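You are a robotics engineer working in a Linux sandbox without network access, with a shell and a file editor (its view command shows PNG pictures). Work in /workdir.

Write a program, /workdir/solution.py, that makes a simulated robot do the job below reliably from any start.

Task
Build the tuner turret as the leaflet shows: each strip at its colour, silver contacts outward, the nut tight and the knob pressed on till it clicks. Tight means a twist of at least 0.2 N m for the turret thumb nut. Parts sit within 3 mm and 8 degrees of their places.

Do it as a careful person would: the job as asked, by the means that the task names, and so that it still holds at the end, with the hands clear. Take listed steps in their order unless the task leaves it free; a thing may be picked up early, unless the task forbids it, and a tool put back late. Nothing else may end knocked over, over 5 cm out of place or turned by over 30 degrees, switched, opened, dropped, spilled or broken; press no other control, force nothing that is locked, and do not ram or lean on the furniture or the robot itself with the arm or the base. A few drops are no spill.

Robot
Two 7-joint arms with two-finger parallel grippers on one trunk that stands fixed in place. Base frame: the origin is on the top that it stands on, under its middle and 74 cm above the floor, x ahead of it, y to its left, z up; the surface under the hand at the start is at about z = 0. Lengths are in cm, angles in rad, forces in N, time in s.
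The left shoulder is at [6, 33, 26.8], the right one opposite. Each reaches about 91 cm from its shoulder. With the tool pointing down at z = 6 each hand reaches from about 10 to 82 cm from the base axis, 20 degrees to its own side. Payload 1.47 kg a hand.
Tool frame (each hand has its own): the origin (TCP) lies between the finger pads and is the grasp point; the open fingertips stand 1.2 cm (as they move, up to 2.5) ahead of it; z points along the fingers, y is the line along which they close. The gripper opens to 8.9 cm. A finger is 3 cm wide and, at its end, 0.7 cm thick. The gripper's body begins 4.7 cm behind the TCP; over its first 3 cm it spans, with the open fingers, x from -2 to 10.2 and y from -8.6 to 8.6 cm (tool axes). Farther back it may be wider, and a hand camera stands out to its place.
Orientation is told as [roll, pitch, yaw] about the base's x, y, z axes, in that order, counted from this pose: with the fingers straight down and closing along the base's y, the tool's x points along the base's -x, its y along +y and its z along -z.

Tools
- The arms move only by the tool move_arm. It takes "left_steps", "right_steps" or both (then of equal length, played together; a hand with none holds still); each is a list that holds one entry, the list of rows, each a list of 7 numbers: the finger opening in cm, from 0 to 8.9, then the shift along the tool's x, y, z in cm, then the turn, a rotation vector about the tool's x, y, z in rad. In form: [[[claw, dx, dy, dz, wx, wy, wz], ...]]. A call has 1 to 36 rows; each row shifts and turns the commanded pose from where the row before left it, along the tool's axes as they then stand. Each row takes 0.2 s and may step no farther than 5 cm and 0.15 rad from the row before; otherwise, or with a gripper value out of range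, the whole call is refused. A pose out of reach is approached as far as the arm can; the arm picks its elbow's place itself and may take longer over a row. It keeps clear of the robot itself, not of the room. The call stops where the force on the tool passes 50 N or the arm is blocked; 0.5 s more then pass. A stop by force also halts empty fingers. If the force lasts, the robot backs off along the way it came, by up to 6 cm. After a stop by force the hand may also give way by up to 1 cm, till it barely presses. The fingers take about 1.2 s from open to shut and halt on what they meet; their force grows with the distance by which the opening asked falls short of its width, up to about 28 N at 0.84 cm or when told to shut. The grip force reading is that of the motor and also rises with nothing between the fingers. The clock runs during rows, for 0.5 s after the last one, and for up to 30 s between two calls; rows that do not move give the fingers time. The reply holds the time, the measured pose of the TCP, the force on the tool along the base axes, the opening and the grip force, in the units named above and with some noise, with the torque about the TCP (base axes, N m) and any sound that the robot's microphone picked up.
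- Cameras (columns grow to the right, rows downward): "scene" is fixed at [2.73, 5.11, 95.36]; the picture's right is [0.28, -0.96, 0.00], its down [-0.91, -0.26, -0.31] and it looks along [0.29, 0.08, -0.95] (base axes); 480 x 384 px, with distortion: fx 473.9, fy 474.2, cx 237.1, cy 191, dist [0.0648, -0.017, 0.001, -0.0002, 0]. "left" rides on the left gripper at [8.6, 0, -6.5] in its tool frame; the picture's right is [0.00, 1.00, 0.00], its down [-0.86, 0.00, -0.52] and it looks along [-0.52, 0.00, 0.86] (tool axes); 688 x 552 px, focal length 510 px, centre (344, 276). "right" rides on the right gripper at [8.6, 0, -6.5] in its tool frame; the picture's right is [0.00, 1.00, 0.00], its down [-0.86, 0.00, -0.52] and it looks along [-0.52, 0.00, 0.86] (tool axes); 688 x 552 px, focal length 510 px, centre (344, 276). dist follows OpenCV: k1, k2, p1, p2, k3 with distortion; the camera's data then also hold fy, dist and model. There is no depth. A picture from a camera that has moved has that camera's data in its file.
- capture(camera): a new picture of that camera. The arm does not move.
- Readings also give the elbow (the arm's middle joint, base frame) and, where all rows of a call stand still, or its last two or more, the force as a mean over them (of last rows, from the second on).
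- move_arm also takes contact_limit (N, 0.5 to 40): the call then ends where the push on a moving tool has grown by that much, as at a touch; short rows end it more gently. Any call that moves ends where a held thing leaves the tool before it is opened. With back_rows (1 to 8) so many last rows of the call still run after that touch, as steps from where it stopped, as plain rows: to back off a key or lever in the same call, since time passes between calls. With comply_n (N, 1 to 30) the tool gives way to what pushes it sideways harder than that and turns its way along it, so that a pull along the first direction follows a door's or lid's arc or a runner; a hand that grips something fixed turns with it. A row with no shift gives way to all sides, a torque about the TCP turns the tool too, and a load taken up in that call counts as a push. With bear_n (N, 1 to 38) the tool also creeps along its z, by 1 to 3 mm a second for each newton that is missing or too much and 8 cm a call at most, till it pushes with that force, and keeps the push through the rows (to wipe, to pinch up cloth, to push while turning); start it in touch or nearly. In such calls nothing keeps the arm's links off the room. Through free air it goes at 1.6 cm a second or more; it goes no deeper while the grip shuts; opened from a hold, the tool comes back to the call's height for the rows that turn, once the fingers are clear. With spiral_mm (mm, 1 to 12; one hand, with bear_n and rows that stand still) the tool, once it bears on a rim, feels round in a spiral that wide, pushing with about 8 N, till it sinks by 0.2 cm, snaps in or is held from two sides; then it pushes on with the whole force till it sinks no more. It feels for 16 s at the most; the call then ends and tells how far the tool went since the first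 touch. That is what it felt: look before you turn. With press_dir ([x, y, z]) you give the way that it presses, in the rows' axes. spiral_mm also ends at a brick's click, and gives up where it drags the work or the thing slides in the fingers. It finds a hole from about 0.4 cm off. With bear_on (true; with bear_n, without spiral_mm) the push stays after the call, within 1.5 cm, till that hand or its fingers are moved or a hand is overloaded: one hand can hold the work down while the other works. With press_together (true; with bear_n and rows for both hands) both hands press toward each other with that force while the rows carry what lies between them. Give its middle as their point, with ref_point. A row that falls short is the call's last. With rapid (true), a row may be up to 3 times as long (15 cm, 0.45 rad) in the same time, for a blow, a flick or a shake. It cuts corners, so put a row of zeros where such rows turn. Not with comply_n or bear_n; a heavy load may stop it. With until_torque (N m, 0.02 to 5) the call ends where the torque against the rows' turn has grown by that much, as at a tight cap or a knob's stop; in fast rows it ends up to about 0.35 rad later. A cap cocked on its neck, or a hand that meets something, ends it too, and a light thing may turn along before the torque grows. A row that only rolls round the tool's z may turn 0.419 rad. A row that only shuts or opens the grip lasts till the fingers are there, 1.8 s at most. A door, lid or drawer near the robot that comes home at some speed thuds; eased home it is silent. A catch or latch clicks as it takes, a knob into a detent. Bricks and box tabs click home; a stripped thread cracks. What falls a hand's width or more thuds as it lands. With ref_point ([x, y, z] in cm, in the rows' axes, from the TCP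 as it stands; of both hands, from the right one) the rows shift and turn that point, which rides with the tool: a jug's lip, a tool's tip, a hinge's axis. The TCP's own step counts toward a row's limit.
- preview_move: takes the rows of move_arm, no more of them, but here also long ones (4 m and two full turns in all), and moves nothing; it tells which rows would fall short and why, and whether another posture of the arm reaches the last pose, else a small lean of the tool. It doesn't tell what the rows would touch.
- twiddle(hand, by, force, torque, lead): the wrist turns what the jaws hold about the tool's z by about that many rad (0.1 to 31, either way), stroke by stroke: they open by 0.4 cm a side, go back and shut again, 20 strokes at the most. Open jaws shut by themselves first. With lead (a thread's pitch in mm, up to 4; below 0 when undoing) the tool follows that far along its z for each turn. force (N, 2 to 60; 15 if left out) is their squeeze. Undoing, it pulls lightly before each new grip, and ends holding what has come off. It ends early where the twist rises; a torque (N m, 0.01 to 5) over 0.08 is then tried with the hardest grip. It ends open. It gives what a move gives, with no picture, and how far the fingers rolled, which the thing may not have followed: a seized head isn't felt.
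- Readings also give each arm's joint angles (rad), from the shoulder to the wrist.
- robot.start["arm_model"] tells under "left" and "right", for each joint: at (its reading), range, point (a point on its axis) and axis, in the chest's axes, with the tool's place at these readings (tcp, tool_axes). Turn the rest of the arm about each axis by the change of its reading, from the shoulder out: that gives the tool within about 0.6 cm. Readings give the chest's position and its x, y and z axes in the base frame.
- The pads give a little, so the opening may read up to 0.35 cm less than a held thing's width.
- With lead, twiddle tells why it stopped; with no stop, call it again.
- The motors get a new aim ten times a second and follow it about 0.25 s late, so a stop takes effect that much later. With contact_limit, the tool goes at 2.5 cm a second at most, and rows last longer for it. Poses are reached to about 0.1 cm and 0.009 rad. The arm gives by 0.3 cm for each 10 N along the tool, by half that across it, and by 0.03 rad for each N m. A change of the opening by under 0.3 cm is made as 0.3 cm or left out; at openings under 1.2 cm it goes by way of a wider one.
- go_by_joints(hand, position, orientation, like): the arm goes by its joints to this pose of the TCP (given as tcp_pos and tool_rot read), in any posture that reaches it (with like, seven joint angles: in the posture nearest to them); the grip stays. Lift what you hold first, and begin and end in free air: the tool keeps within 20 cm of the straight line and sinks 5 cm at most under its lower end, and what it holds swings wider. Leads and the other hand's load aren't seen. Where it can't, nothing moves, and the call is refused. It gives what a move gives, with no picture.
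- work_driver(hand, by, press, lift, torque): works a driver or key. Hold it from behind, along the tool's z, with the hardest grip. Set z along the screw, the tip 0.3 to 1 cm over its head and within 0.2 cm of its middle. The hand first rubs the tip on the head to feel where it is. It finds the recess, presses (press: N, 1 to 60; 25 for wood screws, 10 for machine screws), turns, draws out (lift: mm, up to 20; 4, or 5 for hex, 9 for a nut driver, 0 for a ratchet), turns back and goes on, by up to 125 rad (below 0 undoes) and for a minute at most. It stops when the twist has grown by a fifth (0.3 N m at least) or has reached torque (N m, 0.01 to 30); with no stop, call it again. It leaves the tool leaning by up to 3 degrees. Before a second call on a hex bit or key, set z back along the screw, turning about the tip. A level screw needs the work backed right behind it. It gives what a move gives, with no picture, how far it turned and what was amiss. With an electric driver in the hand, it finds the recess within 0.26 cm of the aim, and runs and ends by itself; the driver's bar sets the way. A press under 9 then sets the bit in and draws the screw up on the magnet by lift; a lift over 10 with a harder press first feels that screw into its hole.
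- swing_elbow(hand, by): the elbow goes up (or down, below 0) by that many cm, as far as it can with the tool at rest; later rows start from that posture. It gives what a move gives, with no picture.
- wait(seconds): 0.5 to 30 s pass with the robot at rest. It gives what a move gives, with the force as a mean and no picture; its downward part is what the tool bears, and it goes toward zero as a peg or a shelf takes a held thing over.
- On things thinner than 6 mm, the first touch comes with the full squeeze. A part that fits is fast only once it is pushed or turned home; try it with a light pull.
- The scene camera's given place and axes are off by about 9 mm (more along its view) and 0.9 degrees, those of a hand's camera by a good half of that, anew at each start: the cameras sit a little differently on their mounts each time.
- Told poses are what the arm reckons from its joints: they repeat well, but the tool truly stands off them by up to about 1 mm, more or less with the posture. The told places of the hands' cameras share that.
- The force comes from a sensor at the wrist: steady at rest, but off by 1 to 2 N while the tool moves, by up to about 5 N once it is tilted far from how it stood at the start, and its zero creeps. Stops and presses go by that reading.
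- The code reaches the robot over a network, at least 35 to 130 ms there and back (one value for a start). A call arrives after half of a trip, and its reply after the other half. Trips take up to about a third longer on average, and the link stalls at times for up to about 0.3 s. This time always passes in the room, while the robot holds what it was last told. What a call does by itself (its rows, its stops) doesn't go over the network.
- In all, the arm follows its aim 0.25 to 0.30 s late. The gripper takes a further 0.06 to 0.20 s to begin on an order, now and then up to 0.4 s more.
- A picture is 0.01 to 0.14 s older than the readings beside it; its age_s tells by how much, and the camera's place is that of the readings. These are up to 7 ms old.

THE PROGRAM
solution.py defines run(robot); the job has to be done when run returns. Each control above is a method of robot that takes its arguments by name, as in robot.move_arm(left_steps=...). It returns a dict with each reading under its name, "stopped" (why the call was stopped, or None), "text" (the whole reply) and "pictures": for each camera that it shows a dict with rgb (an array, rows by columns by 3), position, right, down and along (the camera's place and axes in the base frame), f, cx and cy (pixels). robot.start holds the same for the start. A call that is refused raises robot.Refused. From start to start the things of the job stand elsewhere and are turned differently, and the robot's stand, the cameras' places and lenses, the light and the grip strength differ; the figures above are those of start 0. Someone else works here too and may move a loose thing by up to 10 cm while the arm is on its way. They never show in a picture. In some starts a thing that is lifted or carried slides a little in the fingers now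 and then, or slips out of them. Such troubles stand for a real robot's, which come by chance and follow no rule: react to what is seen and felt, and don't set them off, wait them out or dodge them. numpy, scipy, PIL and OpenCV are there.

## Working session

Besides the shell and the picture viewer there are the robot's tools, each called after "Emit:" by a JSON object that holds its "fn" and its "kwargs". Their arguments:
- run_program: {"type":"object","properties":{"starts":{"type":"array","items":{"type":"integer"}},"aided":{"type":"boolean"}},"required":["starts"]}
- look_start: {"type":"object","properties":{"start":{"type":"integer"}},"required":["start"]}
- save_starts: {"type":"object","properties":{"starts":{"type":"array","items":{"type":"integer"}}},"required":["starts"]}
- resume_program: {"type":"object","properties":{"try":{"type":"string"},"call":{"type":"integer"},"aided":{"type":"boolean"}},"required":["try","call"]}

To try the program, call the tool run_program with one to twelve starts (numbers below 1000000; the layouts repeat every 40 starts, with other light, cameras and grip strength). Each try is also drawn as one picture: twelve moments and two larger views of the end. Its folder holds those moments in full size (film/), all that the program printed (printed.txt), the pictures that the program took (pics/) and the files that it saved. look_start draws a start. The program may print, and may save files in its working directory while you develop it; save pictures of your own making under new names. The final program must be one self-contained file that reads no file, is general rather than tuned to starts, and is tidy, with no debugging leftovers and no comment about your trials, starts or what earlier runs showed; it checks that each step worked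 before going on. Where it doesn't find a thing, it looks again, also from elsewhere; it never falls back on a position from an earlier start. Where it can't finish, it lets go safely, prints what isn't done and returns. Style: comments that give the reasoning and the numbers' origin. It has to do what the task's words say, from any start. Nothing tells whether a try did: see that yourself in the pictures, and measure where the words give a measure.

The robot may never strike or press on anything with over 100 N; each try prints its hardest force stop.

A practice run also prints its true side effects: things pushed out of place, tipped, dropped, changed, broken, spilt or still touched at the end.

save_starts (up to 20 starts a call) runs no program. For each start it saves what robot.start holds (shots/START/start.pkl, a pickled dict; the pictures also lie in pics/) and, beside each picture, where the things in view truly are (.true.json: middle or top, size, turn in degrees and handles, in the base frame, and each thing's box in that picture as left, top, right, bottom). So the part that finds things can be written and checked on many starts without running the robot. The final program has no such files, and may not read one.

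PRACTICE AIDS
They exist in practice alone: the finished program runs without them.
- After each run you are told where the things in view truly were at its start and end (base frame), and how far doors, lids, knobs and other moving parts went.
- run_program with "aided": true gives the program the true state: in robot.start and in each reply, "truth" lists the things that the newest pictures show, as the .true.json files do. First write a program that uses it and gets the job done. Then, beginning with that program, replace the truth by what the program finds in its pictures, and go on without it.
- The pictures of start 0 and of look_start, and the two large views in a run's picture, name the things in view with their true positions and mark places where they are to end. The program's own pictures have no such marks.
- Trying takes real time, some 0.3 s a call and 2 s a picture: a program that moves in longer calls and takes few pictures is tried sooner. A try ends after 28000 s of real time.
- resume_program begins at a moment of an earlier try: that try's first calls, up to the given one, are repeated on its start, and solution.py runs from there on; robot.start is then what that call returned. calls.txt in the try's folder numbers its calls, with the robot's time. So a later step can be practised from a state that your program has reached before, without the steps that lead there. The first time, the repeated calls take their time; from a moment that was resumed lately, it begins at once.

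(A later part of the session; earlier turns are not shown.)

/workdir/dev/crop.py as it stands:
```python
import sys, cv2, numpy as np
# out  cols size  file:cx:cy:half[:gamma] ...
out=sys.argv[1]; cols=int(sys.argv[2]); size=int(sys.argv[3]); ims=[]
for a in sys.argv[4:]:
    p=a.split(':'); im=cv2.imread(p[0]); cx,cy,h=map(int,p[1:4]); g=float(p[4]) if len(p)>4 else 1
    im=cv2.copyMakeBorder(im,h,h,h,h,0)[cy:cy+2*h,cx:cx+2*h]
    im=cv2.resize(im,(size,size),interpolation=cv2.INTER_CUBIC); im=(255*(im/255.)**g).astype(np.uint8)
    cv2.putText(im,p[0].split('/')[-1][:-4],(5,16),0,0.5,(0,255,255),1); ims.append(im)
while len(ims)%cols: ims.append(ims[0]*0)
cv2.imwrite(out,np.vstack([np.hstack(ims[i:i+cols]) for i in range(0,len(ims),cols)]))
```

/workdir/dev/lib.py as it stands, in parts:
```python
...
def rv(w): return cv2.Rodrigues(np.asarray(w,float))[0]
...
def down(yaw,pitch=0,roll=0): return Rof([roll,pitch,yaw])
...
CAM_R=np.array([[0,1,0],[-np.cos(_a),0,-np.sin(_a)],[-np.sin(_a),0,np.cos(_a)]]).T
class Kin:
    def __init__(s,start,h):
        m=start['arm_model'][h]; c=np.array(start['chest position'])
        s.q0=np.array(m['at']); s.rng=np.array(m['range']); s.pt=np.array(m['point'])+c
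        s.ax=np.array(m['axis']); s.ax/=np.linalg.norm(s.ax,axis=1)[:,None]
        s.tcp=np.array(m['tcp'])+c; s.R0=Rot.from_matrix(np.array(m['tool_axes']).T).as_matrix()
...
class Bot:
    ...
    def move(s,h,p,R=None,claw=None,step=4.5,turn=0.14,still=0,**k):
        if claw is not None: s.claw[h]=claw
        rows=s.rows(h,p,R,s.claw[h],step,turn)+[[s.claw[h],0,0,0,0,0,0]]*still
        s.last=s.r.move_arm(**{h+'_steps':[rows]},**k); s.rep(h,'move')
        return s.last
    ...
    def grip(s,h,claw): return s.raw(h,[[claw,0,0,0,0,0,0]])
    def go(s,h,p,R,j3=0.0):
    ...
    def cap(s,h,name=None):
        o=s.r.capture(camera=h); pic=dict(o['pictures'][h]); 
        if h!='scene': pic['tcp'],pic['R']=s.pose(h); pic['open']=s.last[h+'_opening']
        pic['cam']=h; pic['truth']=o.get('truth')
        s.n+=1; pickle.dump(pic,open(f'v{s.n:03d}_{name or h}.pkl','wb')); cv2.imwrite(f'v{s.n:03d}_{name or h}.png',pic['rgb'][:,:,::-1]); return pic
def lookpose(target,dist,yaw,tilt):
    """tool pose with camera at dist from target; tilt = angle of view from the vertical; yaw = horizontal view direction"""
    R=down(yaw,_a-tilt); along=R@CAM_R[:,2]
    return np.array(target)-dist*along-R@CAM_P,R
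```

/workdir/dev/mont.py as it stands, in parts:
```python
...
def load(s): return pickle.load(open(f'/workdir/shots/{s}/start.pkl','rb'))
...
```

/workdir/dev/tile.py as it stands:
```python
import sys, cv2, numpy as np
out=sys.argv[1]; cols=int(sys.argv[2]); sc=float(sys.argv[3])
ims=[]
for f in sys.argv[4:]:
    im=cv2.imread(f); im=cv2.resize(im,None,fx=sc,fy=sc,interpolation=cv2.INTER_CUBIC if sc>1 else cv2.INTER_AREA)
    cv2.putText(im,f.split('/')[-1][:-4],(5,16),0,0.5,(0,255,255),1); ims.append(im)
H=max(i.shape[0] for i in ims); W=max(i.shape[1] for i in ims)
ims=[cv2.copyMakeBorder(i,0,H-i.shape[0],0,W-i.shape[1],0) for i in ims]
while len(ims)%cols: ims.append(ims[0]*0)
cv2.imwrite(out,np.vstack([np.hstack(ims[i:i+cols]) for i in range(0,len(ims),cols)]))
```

View /workdir/viz/a.png

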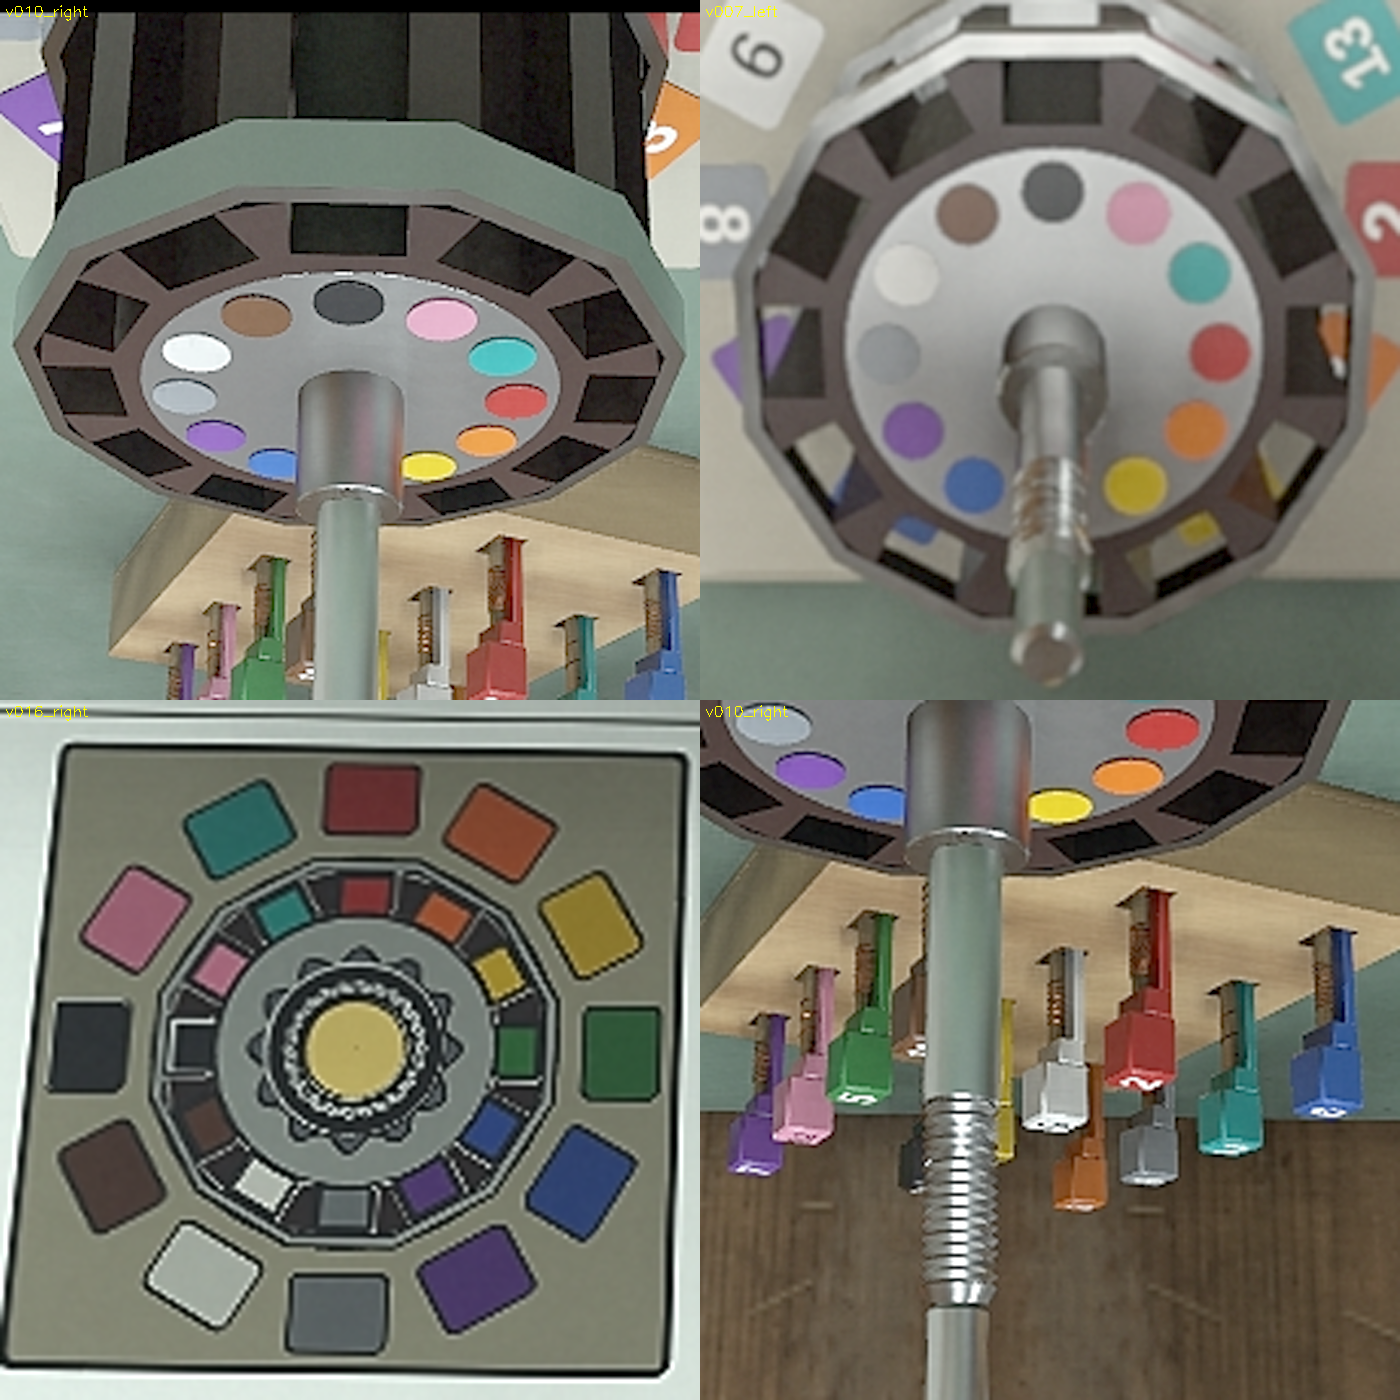

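```bash
cd /workdir; cat > dev/vis.py <<'E'
from lib import *
from scipy.optimize import least_squares
import glob
def loadv(f): return pickle.load(open(f,'rb'))
def campose(v,he):
    """camera pose from the told one, corrected by he (shift in tool axes, turn in camera axes)"""
    Rc=np.array([v['right'],v['down'],v['along']]).T
    u,_,w=np.linalg.svd(Rc); Rc=u@w
    Rt=Rc@CAM_R.T
    return np.array(v['position'])+Rt@he[:3], Rc@rv(he[3:6])
def proj(v,he,X):
    p,R=campose(v,he); c=(X-p)@R
    k=1+(he[6] if len(he)>6 else 0)
    return c[...,:2]/c[...,2:]*v['f']*k+np.array([v['cx'],v['cy']])-0.5
def backp(v,he,px,z):
    p,R=campose(v,he); px=np.asarray(px,float)
    d=np.concatenate([(px+0.5-[v['cx'],v['cy']])/v['f'],np.ones(px.shape[:-1]+(1,))],-1)@R.T
    return p+d*((z-p[2])/d[...,2:])
def img(v):
    if 'im' not in v: v['im']=cv2.GaussianBlur(v['rgb'].astype(np.float32),(0,0),0.7)
    return v['im']
def edges(v,px,n,reach):
    t=np.arange(-reach-1,reach+1.01,0.5); tn=np.c_[-n[:,1],n[:,0]]
    prof=0
    for s in(-1,0,1):
        q=(px[:,None]+n[:,None]*t[None,:,None]+s*tn[:,None]).astype(np.float32)
        prof=prof+cv2.remap(img(v),q[...,0],q[...,1],cv2.INTER_LINEAR,borderMode=cv2.BORDER_REPLICATE)/3
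    g=np.linalg.norm(prof[:,2:]-prof[:,:-2],axis=2); t=t[1:-1]
    i=np.argmax(g[:,1:-1]*np.exp(-0.5*(t[1:-1]/reach)**2),1)+1; r=np.arange(len(px))
    a,b,c=g[r,i-1],g[r,i],g[r,i+1]
    ok=(b>=a)&(b>=c)&(b>5)&(px[:,0]>3)&(px[:,0]<684)&(px[:,1]>3)&(px[:,1]<548)
    return t[i]+0.25*(a-c)/np.minimum(a-2*b+c,-1e-6),b,ok
def circ(c,r,n,a0=0):
    a=a0+np.arange(n)*2*np.pi/n; e=np.c_[np.cos(a),np.sin(a),0*a]
    return np.array(c)+r*e,np.c_[-e[:,1],e[:,0],0*a]
def seg(a,b,n,m=0.15):
    a=np.array(a,float);b=np.array(b,float); t=np.linspace(m,1-m,n)[:,None]
    return a+(b-a)*t,np.tile((b-a)/np.linalg.norm(b-a),(n,1))
def cat(L): return np.vstack([l[0] for l in L]),np.vstack([l[1] for l in L])
def poly(P,n,m=0.15): return cat([seg(P[i],P[(i+1)%len(P)],n,m) for i in range(len(P))])
def Rz(a): return rv([0,0,a])
def hit_cyl(X,cam,c,r,z0,z1):
    d=cam-X; ta=np.clip((z0-X[:,2])/d[:,2],0,1); tb=np.clip((z1-X[:,2])/d[:,2],0,1)
    t=np.clip(((c[:2]-X[:,:2])*d[:,:2]).sum(1)/(d[:,:2]**2).sum(1),ta,tb)
    return (tb>ta)&(np.linalg.norm(X[:,:2]+t[:,None]*d[:,:2]-c[:2],axis=1)<r)
def fit(views,model,par,free,reaches=(6,4,3,2,2),verbose=True,prior=None):
    """model(par,view)-> X,T,vis,he"""
    par=dict(par)
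    for reach in reaches:
        obs=[]
        for v in views:
            X,T,vis,he=model(par,v); px=proj(v,he,X); t=proj(v,he,X+0.01*T)-px; t/=np.linalg.norm(t,axis=1)[:,None]+1e-12
            n=np.c_[t[:,1],-t[:,0]]; o,g,ok=edges(v,px,n,reach); ok&=vis
            obs.append((ok,n[ok],(px+n*o[:,None])[ok]))
        def res(x):
            p=dict(par); p.update(zip(free,x)); r=[]
            for v,(ok,n,m) in zip(views,obs):
                X,T,vis,he=model(p,v); r.append(((proj(v,he,X[ok])-m)*n).sum(1))
            if prior: r.append(np.array([(p[k]-a)/b for k,(a,b) in prior.items()]))
            return np.concatenate(r)
        s=least_squares(res,[par[k] for k in free],loss='cauchy',f_scale=max(0.3,reach/6),x_scale='jac',max_nfev=15)
        par.update(zip(free,s.x))
    if verbose: print('n',len(s.fun),'med',np.median(abs(s.fun)),{k:round(float(par[k]),4) for k in free})
    return par
def draw(v,model,par,box,sc=4,gam=0.7):
    X,T,vis,he=model(par,v); px=proj(v,he,X[vis])
    x0,y0,x1,y1=box; im=cv2.resize(v['rgb'][y0:y1,x0:x1,::-1],None,fx=sc,fy=sc,interpolation=cv2.INTER_CUBIC); im=(255*(im/255.)**gam).astype(np.uint8)
    for p in (px-[x0,y0]+0.5)*sc-0.5: cv2.circle(im,tuple(np.round(p*8).astype(int)),10,(0,255,0),-1,cv2.LINE_AA,3)
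    return im
E
cat > dev/m_drum.py <<'E'
from vis import *
V=[loadv(f) for f in sorted(glob.glob('/workdir/runs/005_start0/v00[1-8]*.pkl'))]
def model(p,v):
    he=np.array([p['h%d'%i] for i in range(7)]); c=np.array([p['x'],p['y'],0]); L=[];top=[]
    cam=campose(v,he)[0]
    for k in range(12):
        R=Rz(np.pi-k*np.pi/6+p['yaw'])
        for kind,(X,T) in [(1,circ([p['dr'],0,p['dz']],p['drho'],12)),(0,poly([[p['pr']+a*p['ph'],b*p['pw'],p['pz']] for a,b in[(-1,-1),(1,-1),(1,1),(-1,1)]],3,0.25))]+([(1,poly([[p['sr']+a*p['sh'],b*p['sw'],p['sz']] for a,b in[(-1,-1),(1,-1),(1,1),(-1,1)]],3,0.25)),(1,seg([p['or'],-1,p['sz']],[p['or'],1,p['sz']],4))] if p['slots'] else []):
            L.append((X@R.T+c,T@R.T))
    if p['slots']: L.append(circ(c+[0,0,p['dz']],p['disc'],40))
    X,T=cat(L)
    vis=~hit_cyl(X,cam,c,4.6,1.5,7.0)|(X[:,2]>5); vis&=~hit_cyl(X,cam,c,0.5,7.6,16.3)&~hit_cyl(X,cam,c,0.75,7.6,9)
    return X,T,vis,he
if __name__=='__main__':
    he=np.zeros(7)
    # hand-read pixels of the red and green dots / patch "2" in some views
    s=1/0.95
    obs=[(0,(327,214),0,0),(0,(372,258),3,0),(0,(281,258),9,0),(0,(328,128),0,1),(0,(419,222),3,1),(2,(1636-1308,215),3,0),(2,(1591-1308,258),0,0),(2,(1637-1308,128),3,1),(4,(982-654,738-524),6,0),(4,(936-654,781-524),3,0),(4,(982-654,651-524),6,1),(6,(327,1261-1048),9,0),(6,(372,1305-1048),0,0),(6,(327,1175-1048),9,1),(6,(419,1269-1048),0,1)]
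    def r(x):
        he=np.r_[x[:6],0]; o=[]
        for i,px,k,kind in obs:
            a=np.pi-k*np.pi/6; rr,z=(x[8],x[9]) if kind==0 else (x[10],x[11])
            o+=list(proj(V[i],he,np.array([x[6]+rr*np.cos(a),x[7]+rr*np.sin(a),z]))-np.array(px)*s)
        return np.r_[o,x[:3]/0.5,x[3:6]/0.01,(x[11]-1.2)/0.1]
    x=least_squares(r,[0]*6+[27,8,2.1,7.4,5.6,1.2]).x; print(x,r(x))
    par={**{'h%d'%i:x[i] for i in range(6)},'h6':0,'x':x[6],'y':x[7],'yaw':0,'dr':x[8],'dz':x[9],'drho':0.38,'pr':x[10],'pz':x[11],'ph':0.8,'pw':0.95,'slots':0,'sr':3.55,'sh':0.42,'sw':0.65,'sz':x[9]-0.05,'or':4.25,'disc':2.65}
    fr=['h%d'%i for i in range(6)]+['x','y','yaw','dr','dz','drho','pr','pz','ph','pw']
    par=fit(V,model,par,fr,prior={'pz':(1.2,0.01)})
    par['slots']=1
    par=fit(V,model,par,fr+['sr','sh','sw','sz','or','disc'],(3,2,2),prior={'pz':(1.2,0.01)})
    pickle.dump(par,open('par_drum.pkl','wb'))
    for v in V:
        q=fit([v],model,par,['x','y'],(2,),verbose=False); print(round(q['x'],3),round(q['y'],3))
    cv2.imwrite('/workdir/viz/a.png',draw(V[6],model,par,(210,100,480,380),4))
E
cd dev; time python3 m_drum.py
```

```text
[-0.027  0.097 -0.083 -0.002 -0.006 -0.004 27.068  8.011  2.186  7.643  5.549  1.199] [-0.167 -0.759  0.125 -0.411  0.437 -0.813 -0.324 -0.904 -0.028  0.078  0.824 -0.068  0.222  0.749  0.866  0.431 -0.358 -0.159  0.247  1.066 -0.073  0.027 -0.718  0.126 -0.086  0.297 -0.484 -0.093
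 -0.573  0.51  -0.055  0.195 -0.167 -0.199 -0.575 -0.417 -0.008]
n 1542 med 0.16525842697936938 {'h0': 2.9387, 'h1': 1.3319, 'h2': -6.5795, 'h3': 0.0027, 'h4': -0.0483, 'h5': 0.1031, 'x': 27.0747, 'y': 8.007, 'yaw': -0.112, 'dr': 2.6829, 'dz': 9.3214, 'drho': 0.5017, 'pr': 6.8464, 'pz': 1.1999, 'ph': 0.9816, 'pw': 1.2293}
n 1870 med 0.19112785805122057 {'h0': 3.0485, 'h1': 1.3029, 'h2': -6.6913, 'h3': 0.0015, 'h4': -0.047, 'h5': 0.099, 'x': 27.0749, 'y': 8.0076, 'yaw': -0.1077, 'dr': 2.6967, 'dz': 9.3277, 'drho': 0.5044, 'pr': 6.874, 'pz': 1.1999, 'ph': 0.9861, 'pw': 1.234, 'sr': 3.5221, 'sh': 0.4329, 'sw': 0.7098, 'sz': 7.7775, 'or': 4.1996, 'disc': 2.8099}
27.09 8.01
27.077 7.989
27.062 8.019
27.073 8.014
27.087 8.011
27.067 7.996
27.061 7.988
27.084 8.03
real	0m52.537s
user	0m53.458s
sys	0m0.304s
```

View /workdir/viz/a.png

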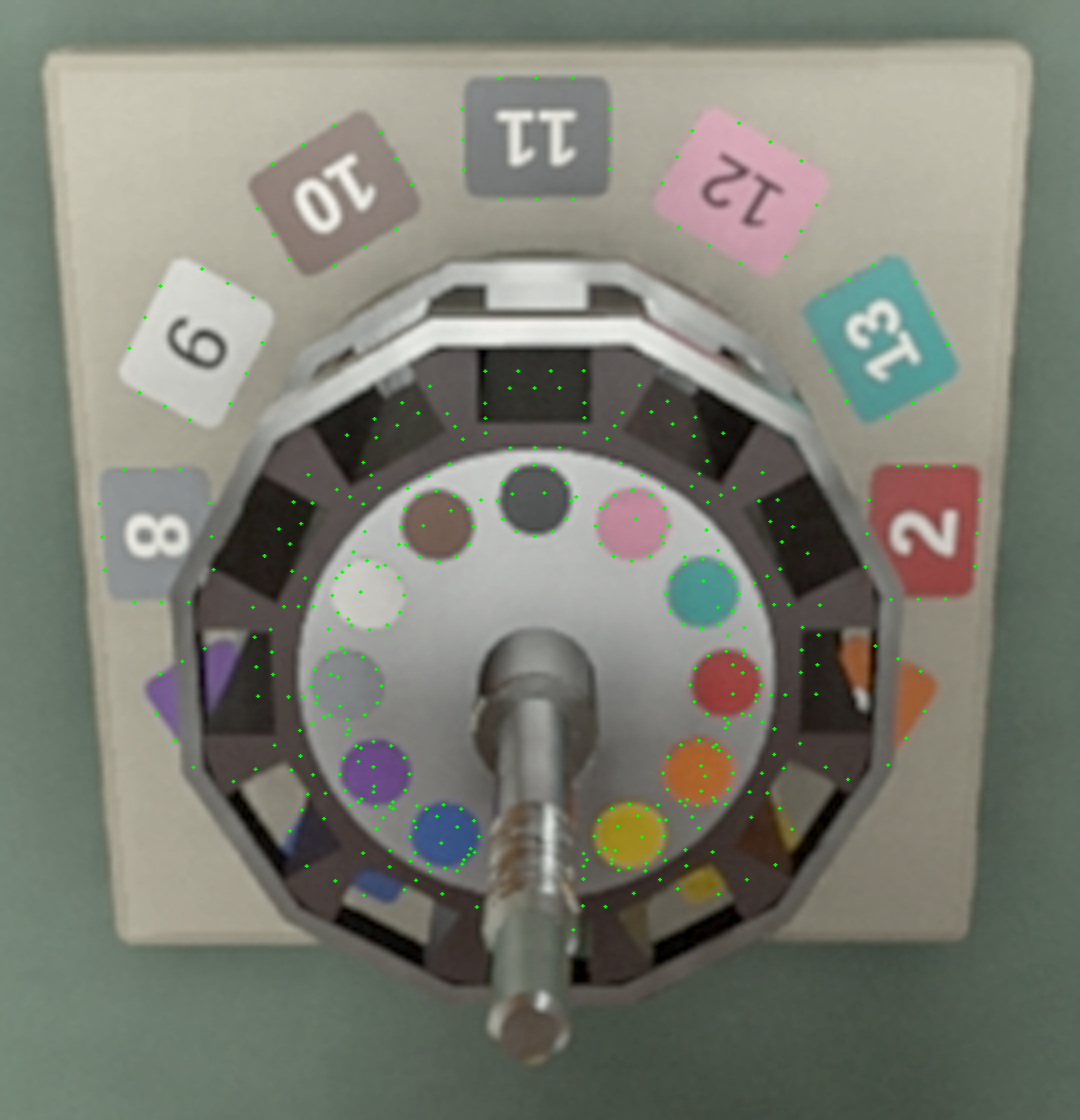

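```bash
cd /workdir/dev; cat >> vis.py <<'E'
def loadp(f):
    v=json.load(open(f[:-4]+'.json')); v['rgb']=cv2.imread(f)[:,:,::-1].copy(); return v
def ring12(X,T,yaw):
    a=np.pi-np.arange(12)*np.pi/6+yaw; R=np.zeros((12,3,3)); R[:,0,0]=R[:,1,1]=np.cos(a); R[:,1,0]=np.sin(a); R[:,0,1]=-np.sin(a); R[:,2,2]=1
    return np.einsum('kij,nj->kni',R,X).reshape(-1,3),np.einsum('kij,nj->kni',R,T).reshape(-1,3)
_U=poly([[-1,-1,0],[1,-1,0],[1,1,0],[-1,1,0]],3,0.25)
def rect(r,z,h,w): return _U[0]*[h,w,0]+[r,0,z],_U[1]
E
cat > m_drum.py <<'E'
from vis import *
V=[loadv(f) for f in sorted(glob.glob('/workdir/runs/005_start0/v00[1357]*.pkl'))]+[loadp(f'/workdir/runs/004_start0/pics/{n}_left.png') for n in('004','010','012','018')]
VR=[loadv(f) for f in sorted(glob.glob('/workdir/runs/005_start0/v*right.pkl'))][:6]
def model(p,v):
    pre='g' if v.get('cam')=='right' else 'h'
    he=np.array([p[pre+'%d'%i] for i in range(7)]); c=np.array([p['x'],p['y'],0])
    cam=campose(v,he)[0]
    L=[circ([p['dr'],0,p['dz']],p['drho'],12),rect(p['pr'],p['pz'],p['ph'],p['pw'])]
    if p['slots']: L+=[rect(p['sr'],p['sz'],p['sh'],p['sw']),circ([0,0,p['dz']],p['disc'],3,0.1)]
    X,T=ring12(*cat(L),p['yaw']); X=X+c
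    vis=~hit_cyl(X,cam,c,4.6,1.5,7.6)|(X[:,2]>5); vis&=~hit_cyl(X,cam,c,0.5,7.8,16.3)&~hit_cyl(X,cam,c,0.75,7.8,9)
    return X,T,vis,he
if __name__=='__main__':
    x=[-0.027,0.097,-0.083,-0.002,-0.006,-0.004,27.068,8.011,2.186,7.643,5.549,1.199]
    par={**{'h%d'%i:x[i] for i in range(6)},'h6':0,'x':x[6],'y':x[7],'yaw':0,'dr':x[8],'dz':x[9],'drho':0.4,'pr':x[10],'pz':x[11],'ph':0.8,'pw':1.0,'slots':0,'sr':3.5,'sh':0.45,'sw':0.65,'sz':x[9]-0.05,'or':4.25,'disc':2.75}
    fr=['h%d'%i for i in range(6)]+['x','y','yaw','dr','dz','drho','pr','pz','ph','pw']
    par=fit(V,model,par,fr,(6,4,3,2),prior={'h%d'%i:(0,0.5 if i<3 else 0.01) for i in range(6)})
    par['slots']=1
    par=fit(V,model,par,['sr','sh','sw','sz','disc'],(3,2,2))
    pickle.dump(par,open('par_drum.pkl','wb'))
    for v in V:
        q=fit([v],model,par,['x','y'],(2,),verbose=False); print(round(q['x'],3),round(q['y'],3))
    cv2.imwrite('/workdir/viz/a.png',draw(V[3],model,par,(230,160,460,370),3))
E
time python3 m_drum.py
```

```text
n 1264 med 0.1905342039754578 {'h0': 0.3069, 'h1': 0.2187, 'h2': -0.6953, 'h3': -0.005, 'h4': -0.0104, 'h5': -0.0001, 'x': 27.0722, 'y': 8.0189, 'yaw': -0.0023, 'dr': 2.2105, 'dz': 7.896, 'drho': 0.4115, 'pr': 5.6024, 'pz': 1.3654, 'ph': 0.8045, 'pw': 1.0086}
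n 2199 med 0.19931185245340538 {'sr': 3.513, 'sh': 0.4389, 'sw': 0.6419, 'sz': 7.8456, 'disc': 2.7694}
27.1 8.013
27.048 8.027
27.077 8.019
27.061 8.005
27.068 8.015
27.065 8.015
27.085 8.033
27.073 8.027
real	0m4.962s
user	0m5.586s
sys	0m0.199s
```

View /workdir/viz/a.png

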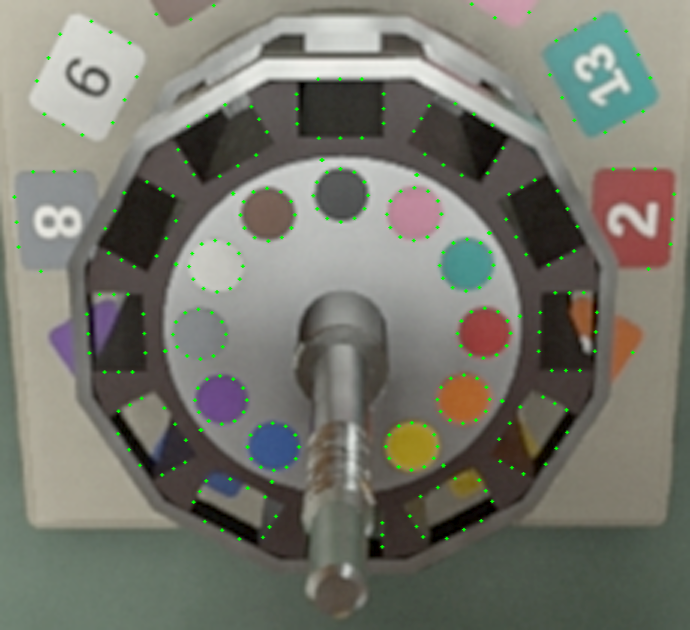

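```bash
cd /workdir; cat > solution.py <<'E'
import sys; sys.path.insert(0,'/workdir/dev')
from lib import *
def run(robot):
    b=Bot(robot)
    b.go('right',[30,-20,30],down(1.57))
    b.go('left',[36,20,20],down(0))
    b.move('left',[36,20,3.2],claw=0,still=3); b.cap('left')
    b.move('left',[36,20,1.8],step=0.06,contact_limit=2)
    b.move('left',[36,20,3],claw=1.3,still=3)
    b.move('left',[36,20,1.8],step=0.06,contact_limit=2)
    b.move('left',[36,20,3],claw=3.0,still=3)
    b.move('left',[36,20,1.8],step=0.06,contact_limit=2)
    b.move('left',[36,20,3],claw=6.0,still=3)
    b.move('left',[36,20,1.5],step=0.06,contact_limit=2)
    b.move('left',[36,20,20],claw=0)
    b.move('left',[27.07,8,19.3])
    b.move('left',[27.07,8,18.0],step=0.06,contact_limit=2)
    b.move('left',[27.07,8,20])
    b.move('left',[23.57,8,20])
    b.move('left',[23.0,8,11.0]); b.cap('left')
    b.move('left',[23.0,8,9.8],step=0.06,contact_limit=2)
    b.move('left',[23.0,8,20])
    R=down(np.radians(-25))
    b.go('left',[29.7,26,14],R); b.move('left',[29.7,26,11],R,claw=2.8,still=3); b.cap('left')
    b.move('left',[29.7,26,8.75],R); b.cap('left')
    b.grip('left',0); b.cap('left')
    b.move('left',[29.7,26,16],R,step=1); b.cap('left')
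    b.move('left',[29.7,26,24],R)
    b.go('left',[36,-2,24],down(0)); b.cap('left')
    b.go('right',*lookpose([36,-2,19.5],17,1.57,1.57)); b.grip('right',8.9); b.cap('right')
    b.go('left',[36,-2,24],down(0.8)); b.cap('right')
    b.go('left',[36,-2,24],down(-0.8)); b.cap('right')
    b.go('left',[36,-2,24],down(-1.57)); b.cap('right')
E
```

```text
(no output)
```

Emit:
{"fn": "run_program", "kwargs": {"starts": [0]}}

```text
start 0: the program ran to its end; ended at 72 s after 41 calls; force stops 0; side effects: tt strip5 is still touched; picture: runs/006_start0/film.png
truly, at the start (base frame, cm): red channel strip middle [23.5, 24.4, 3.9], turned -115.0 degrees; orange channel strip middle [24.0, 37.4, 3.9], turned -115.0 degrees; yellow channel strip middle [26.8, 31.7, 3.9], turned -115.0 degrees; green channel strip middle [29.7, 26.0, 3.9], turned -115.0 degrees; blue channel strip middle [18.9, 26.5, 3.9], turned -115.0 degrees; purple channel strip middle [33.1, 33.2, 3.9], turned -115.0 degrees; grey channel strip middle [22.3, 33.8, 3.9], turned -115.0 degrees; white channel strip middle [25.1, 28.1, 3.9], turned -115.0 degrees; brown channel strip middle [28.0, 22.3, 3.9], turned -115.0 degrees; black channel strip middle [28.5, 35.3, 3.9], turned -115.0 degrees; pink channel strip middle [31.4, 29.6, 3.9], turned -115.0 degrees; teal channel strip middle [20.6, 30.2, 3.9], turned -115.0 degrees; retaining plate middle [42.8, 8.1, 0.7], turned 145.0 degrees; detent star middle [37.6, -10.2, 0.6], turned 19.0 degrees; nylon collar middle [27.4, -4.5, 0.5], turned -37.0 degrees; turret thumb nut middle [27.7, -12.3, 0.7], turned 65.0 degrees
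truly, at the end (base frame, cm): red channel strip middle [23.5, 24.4, 3.9], turned -115.0 degrees; orange channel strip middle [24.0, 37.4, 3.9], turned -115.0 degrees; yellow channel strip middle [26.8, 31.7, 3.9], turned -115.0 degrees; green channel strip middle [36.0, -2.0, 19.1], turned -136.0 degrees; blue channel strip middle [18.9, 26.5, 3.9], turned -115.0 degrees; purple channel strip middle [33.1, 33.2, 3.9], turned -115.0 degrees; grey channel strip middle [22.3, 33.8, 3.9], turned -115.0 degrees; white channel strip middle [25.1, 28.1, 3.9], turned -115.0 degrees; brown channel strip middle [28.0, 22.3, 3.9], turned -115.0 degrees; black channel strip middle [28.5, 35.3, 3.9], turned -115.0 degrees; pink channel strip middle [31.4, 29.6, 3.9], turned -115.0 degrees; teal channel strip middle [20.6, 30.2, 3.9], turned -115.0 degrees; retaining plate middle [42.8, 8.1, 0.7], turned 145.0 degrees; detent star middle [37.6, -10.2, 0.6], turned 19.0 degrees; nylon collar middle [27.4, -4.5, 0.5], turned -37.0 degrees; turret thumb nut middle [27.7, -12.3, 0.7], turned 65.0 degrees
7  2.991] t=51.1 left p=[29.71, 26.04, 14.01] r=[-0.005, -0.002, -0.434] F=[0.2, 0.0, 0.1] T=[0.01, 0.03, 0.0] o=0.0 g=21.8 q=[0.243, -0.716, 0.044, 2.908, 0.04, 0.948, 2.957] el=[-8.9, 36.4, 52.38]  
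move t=52.5 left p=[29.66, 25.97, 11.01] r=[0.002, 0.004, -0.436] F=[0.3, 0.0, -0.1] T=[0.01, 0.05, 0.0] o=2.81 g=0.0 q=[0.168, -0.637, 0.143, 2.957, 0.113, 0.824, 2.913] el=[-7.21, 34.5, 53.4]  
move t=53.3 left p=[29.71, 26.03, 8.77] r=[0.0, 0.0, -0.436] F=[0.2, -0.2, -0.2] T=[0.03, 0.03, -0.01] o=2.81 g=0.0 q=[0.164, -0.56, 0.152, 2.991, 0.124, 0.71, 2.904] el=[-5.21, 34.1, 54.4]  
raw t=54.8 left p=[29.71, 26.02, 8.77] r=[0.0, -0.002, -0.436] F=[0.1, 0.1, 0.2] T=[-0.01, 0.01, 0.0] o=1.19 g=28.0 q=[0.166, -0.562, 0.152, 2.991, 0.124, 0.709, 2.904] el=[-5.21, 34.1, 54.4]  
move t=57.0 left p=[29.68, 25.99, 15.93] r=[0.0, -0.004, -0.436] F=[0.0, 0.1, -0.3] T=[0.0, 0.0, 0.0] o=1.19 g=27.8 q=[0.15, -0.761, 0.14, 2.869, 0.113, 1.028, 2.899] el=[-10.4, 34.7, 51.61]  
move t=58.1 left p=[29.7, 25.96, 24.02] r=[0.003, 0.002, -0.438] F=[0.2, -0.3, -0.1] T=[0.03, 0.03, -0.01] o=1.19 g=28.0 q=[0.089, -0.834, 0.161, 2.667, 0.119, 1.306, 2.869] el=[-12.2, 33.8, 50.3]  
go like=[ 0.862 -0.035  0.     2.047 -0.     1.13  -2.28 ] t=64.6 left p=[35.97, -2.05, 23.99] r=[-0.002, 0.002, -0.002] F=[0.1, 0.1, -0.2] T=[-0.01, 0.02, 0.01] o=1.19 g=28.1 q=[0.799, -0.035, 0.063, 2.046, 0.003, 1.131, -2.283] el=[8.72, 29.79, 56.28]  
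go like=[ 0.209 -0.422  0.     2.688  1.244  1.084  1.016] t=66.9 right p=[35.98, -9.01, 23.45] r=[0.0, -1.024, 1.571] F=[-0.9, 0.2, -0.5] T=[0.04, -0.08, -0.12] o=8.88 g=0.0 q=[0.206, -0.424, 0.003, 2.69, 1.243, 1.082, 1.018] el=[-1.1, -34.51, 55.7]  
raw t=67.6 right p=[35.98, -9.0, 23.52] r=[-0.005, -1.025, 1.572] F=[-0.5, 0.1, -0.2] T=[0.02, -0.05, -0.07] o=8.88 g=0.1 q=[0.206, -0.426, 0.003, 2.69, 1.243, 1.082, 1.019] el=[-1.21, -34.51, 55.6]  
go like=[ 0.862 -0.035  0.     2.047  0.     1.13  -1.48 ] t=69.4 left p=[36.02, -2.01, 23.97] r=[0.0, 0.002, 0.798] F=[0.0, 0.3, 0.0] T=[-0.06, 0.0, -0.01] o=1.19 g=27.7 q=[0.775, -0.035, 0.086, 2.047, 0.005, 1.129, -1.485] el=[8.69, 29.7, 56.32]  
go like=[ 0.862 -0.036  0.     2.047 -0.     1.13  -3.08 ] t=72.0 left p=[35.97, -2.04, 23.95] r=[-0.002, 0.002, -0.798] F=[0.0, 0.0, -0.1] T=[-0.01, 0.0, 0.0] o=1.19 g=27.4 q=[1.201, -0.037, -0.335, 2.046, -0.01, 1.131, -3.068] el=[9.01, 30.01, 56.29]  
REFUSED [36. -2. 24.] [ 0.862 -0.036  0.     2.048 -0.     1.13   2.433] it found no way there; nothing moved
```

```bash
cd /workdir; P=runs/006_start0; grep -n "contact\|touch" $P/printed.txt | sed 's/r=.*F=/F=/; s/q=.*el=[^]]*]//' | cut -c1-260; python3 dev/tile.py viz/a.png 3 0.8 $P/v00[1-6]*.png;  python3 dev/crop.py viz/b.png 4 480 $P/v007*.png:344:380:160:0.7 $P/v008*.png:344:276:130:0.7 $P/v009*.png:344:276:130:0.7 $P/v010*.png:344:276:130:0.7 2>&1 | tail -1; ls $P
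```

```text
calls.txt
film
film.png
pics
printed.txt
solution.py
v001_left.pkl
v001_left.png
v002_left.pkl
v002_left.png
v003_left.pkl
v003_left.png
v004_left.pkl
v004_left.png
v005_left.pkl
v005_left.png
v006_left.pkl
v006_left.png
v007_left.pkl
v007_left.png
v008_right.pkl
v008_right.png
v009_right.pkl
v009_right.png
v010_right.pkl
v010_right.png
v011_right.pkl
v011_right.png
```

View /workdir/viz/a.png

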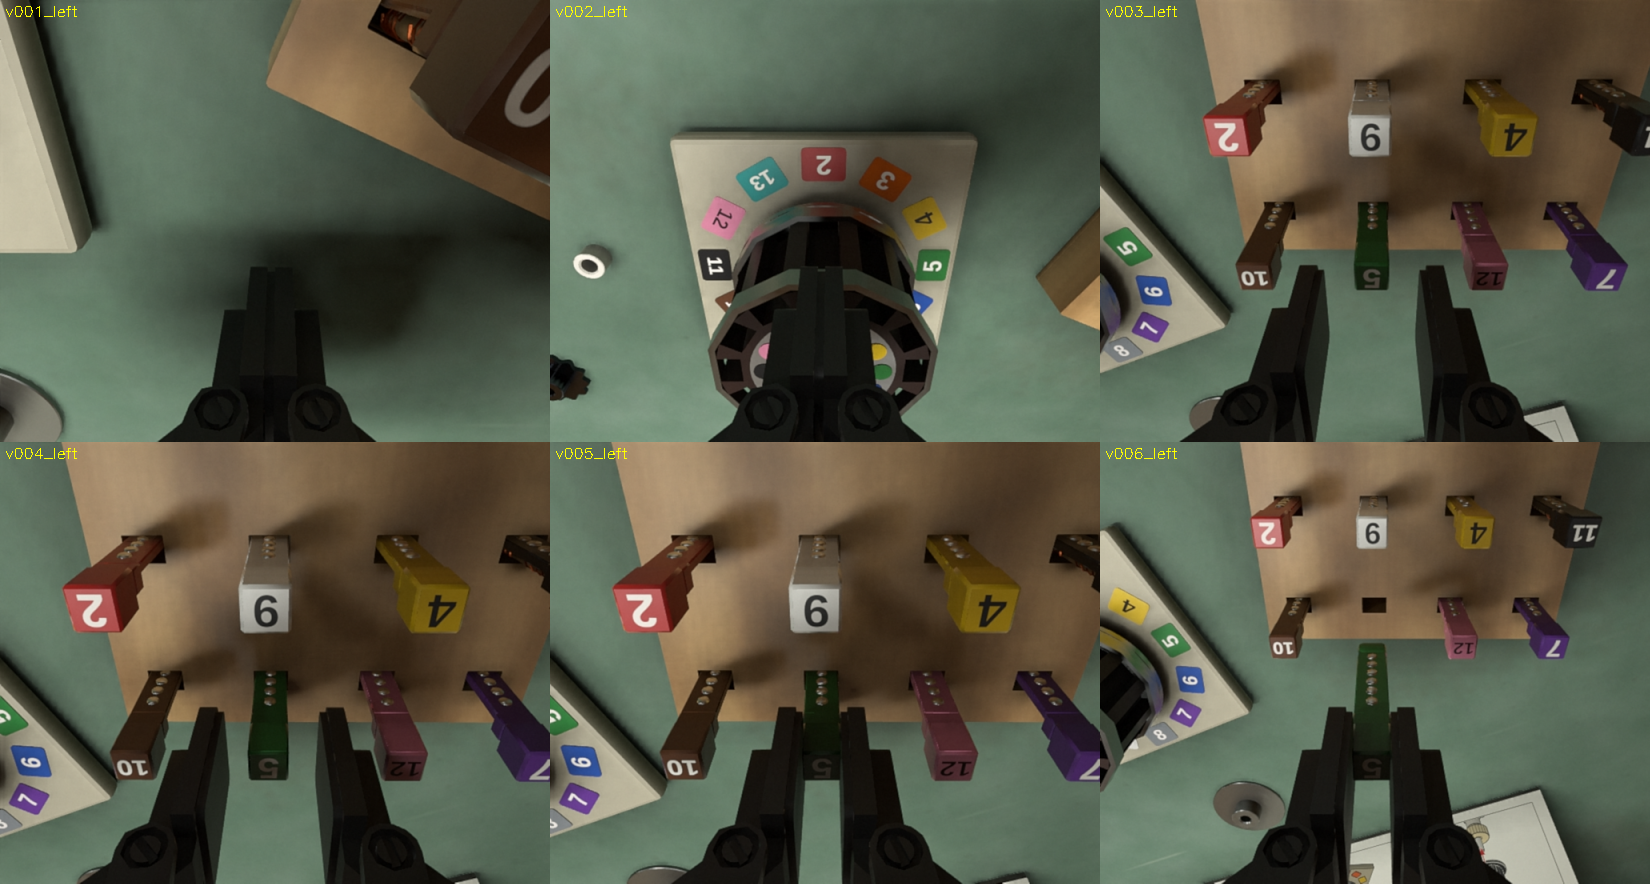

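```bash
cd /workdir; P=runs/006_start0; sed 's/r=.*F=/F=/; s/q=.*el=[^]]*]//; s/T=[^]]*]//' $P/printed.txt | sed -n '3,19p' | cut -c1-200; python3 dev/crop.py viz/b.png 3 600 $P/v007*.png:344:340:110:0.6 $P/v008*.png:344:276:130:0.6 $P/v009*.png:344:276:130:0.6 $P/v010*.png:344:276:130:0.6 $P/v008*.png:344:276:344:0.5 $P/v010*.png:344:276:344:0.5
```

```text
move t=14.7 left p=[36.0, 19.95, 3.2] F=[0.1, 0.2, 0.0]  o=0.0 g=22.2   
move t=18.3 left p=[36.06, 19.93, 2.45] F=[0.2, 0.2, 0.6]  o=0.0 g=22.1  stopped in row 15 (left hand): the force on the tool changed by as much as was asked; the commanded pose now lies on the row's 
move t=19.8 left p=[35.99, 20.04, 2.98] F=[-0.2, 0.2, -0.2]  o=1.29 g=0.3   
move t=22.2 left p=[35.99, 20.04, 2.54] F=[0.1, 0.0, 0.3]  o=1.29 g=0.1  stopped in row 9 (left hand): the force on the tool changed by as much as was asked; the commanded pose now lies on the row's l
move t=23.5 left p=[35.99, 19.96, 2.94] F=[-0.1, 0.2, -0.1]  o=3.0 g=0.1   
move t=26.0 left p=[35.99, 19.95, 2.52] F=[0.2, 0.0, 0.1]  o=3.0 g=0.1  stopped in row 9 (left hand): the force on the tool changed by as much as was asked; the commanded pose now lies on the row's li
move t=27.4 left p=[35.96, 20.04, 3.01] F=[0.2, 0.0, -0.4]  o=6.01 g=0.1   
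move t=31.2 left p=[35.99, 20.02, 2.11] F=[0.2, 0.1, 0.0]  o=6.01 g=0.1  stopped in row 17 (left hand): the force on the tool changed by as much as was asked; the commanded pose now lies on the row's 
move t=32.6 left p=[36.01, 19.99, 20.01] F=[0.3, 0.2, 0.2]  o=0.2 g=2.0   
move t=34.1 left p=[27.0, 8.03, 19.27] F=[0.1, 0.1, 0.1]  o=0.0 g=23.0   
move t=37.5 left p=[27.08, 8.05, 18.65] F=[-0.1, 0.4, 0.8]  o=0.0 g=22.9  stopped in row 14 (left hand): the force on the tool changed by as much as was asked; the commanded pose now lies on the row's
move t=38.2 left p=[27.04, 7.99, 19.95] F=[0.3, -0.1, -0.2]  o=0.0 g=22.9   
move t=39.0 left p=[23.54, 8.07, 19.95] F=[0.0, 0.1, 0.1]  o=0.0 g=22.8   
move t=40.0 left p=[22.97, 7.94, 11.06] F=[0.0, 0.1, -0.4]  o=0.0 g=22.8   
move t=43.2 left p=[23.01, 7.88, 10.44] F=[0.1, 0.4, 0.6]  o=0.0 g=22.5  stopped in row 13 (left hand): the force on the tool changed by as much as was asked; the commanded pose now lies on the row's 
move t=44.4 left p=[22.95, 8.04, 19.99] F=[0.4, 0.0, -0.3]  o=0.0 g=23.2   
go like=[ 0.286 -0.714  0.     2.909  0.     0.947  2.991] t=51.1 left p=[29.71, 26.04, 14.01] F=[0.2, 0.0, 0.1]  o=0.0 g=21.8   [ WARN:0@0.018] global loadsave.cpp:275 findDecoder imread_('runs/006_start0/v007*.png'): can't open/read file: check file path/integrity
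Traceback (most recent call last):
  File "/workdir/dev/crop.py", line 7, in <module>
    im=cv2.resize(im,(size,size),interpolation=cv2.INTER_CUBIC); im=(255*(im/255.)**g).astype(np.uint8)
cv2.error: OpenCV(4.12.0) /io/opencv/modules/imgproc/src/resize.cpp:4208: error: (-215:Assertion failed) !ssize.empty() in function 'resize'
```

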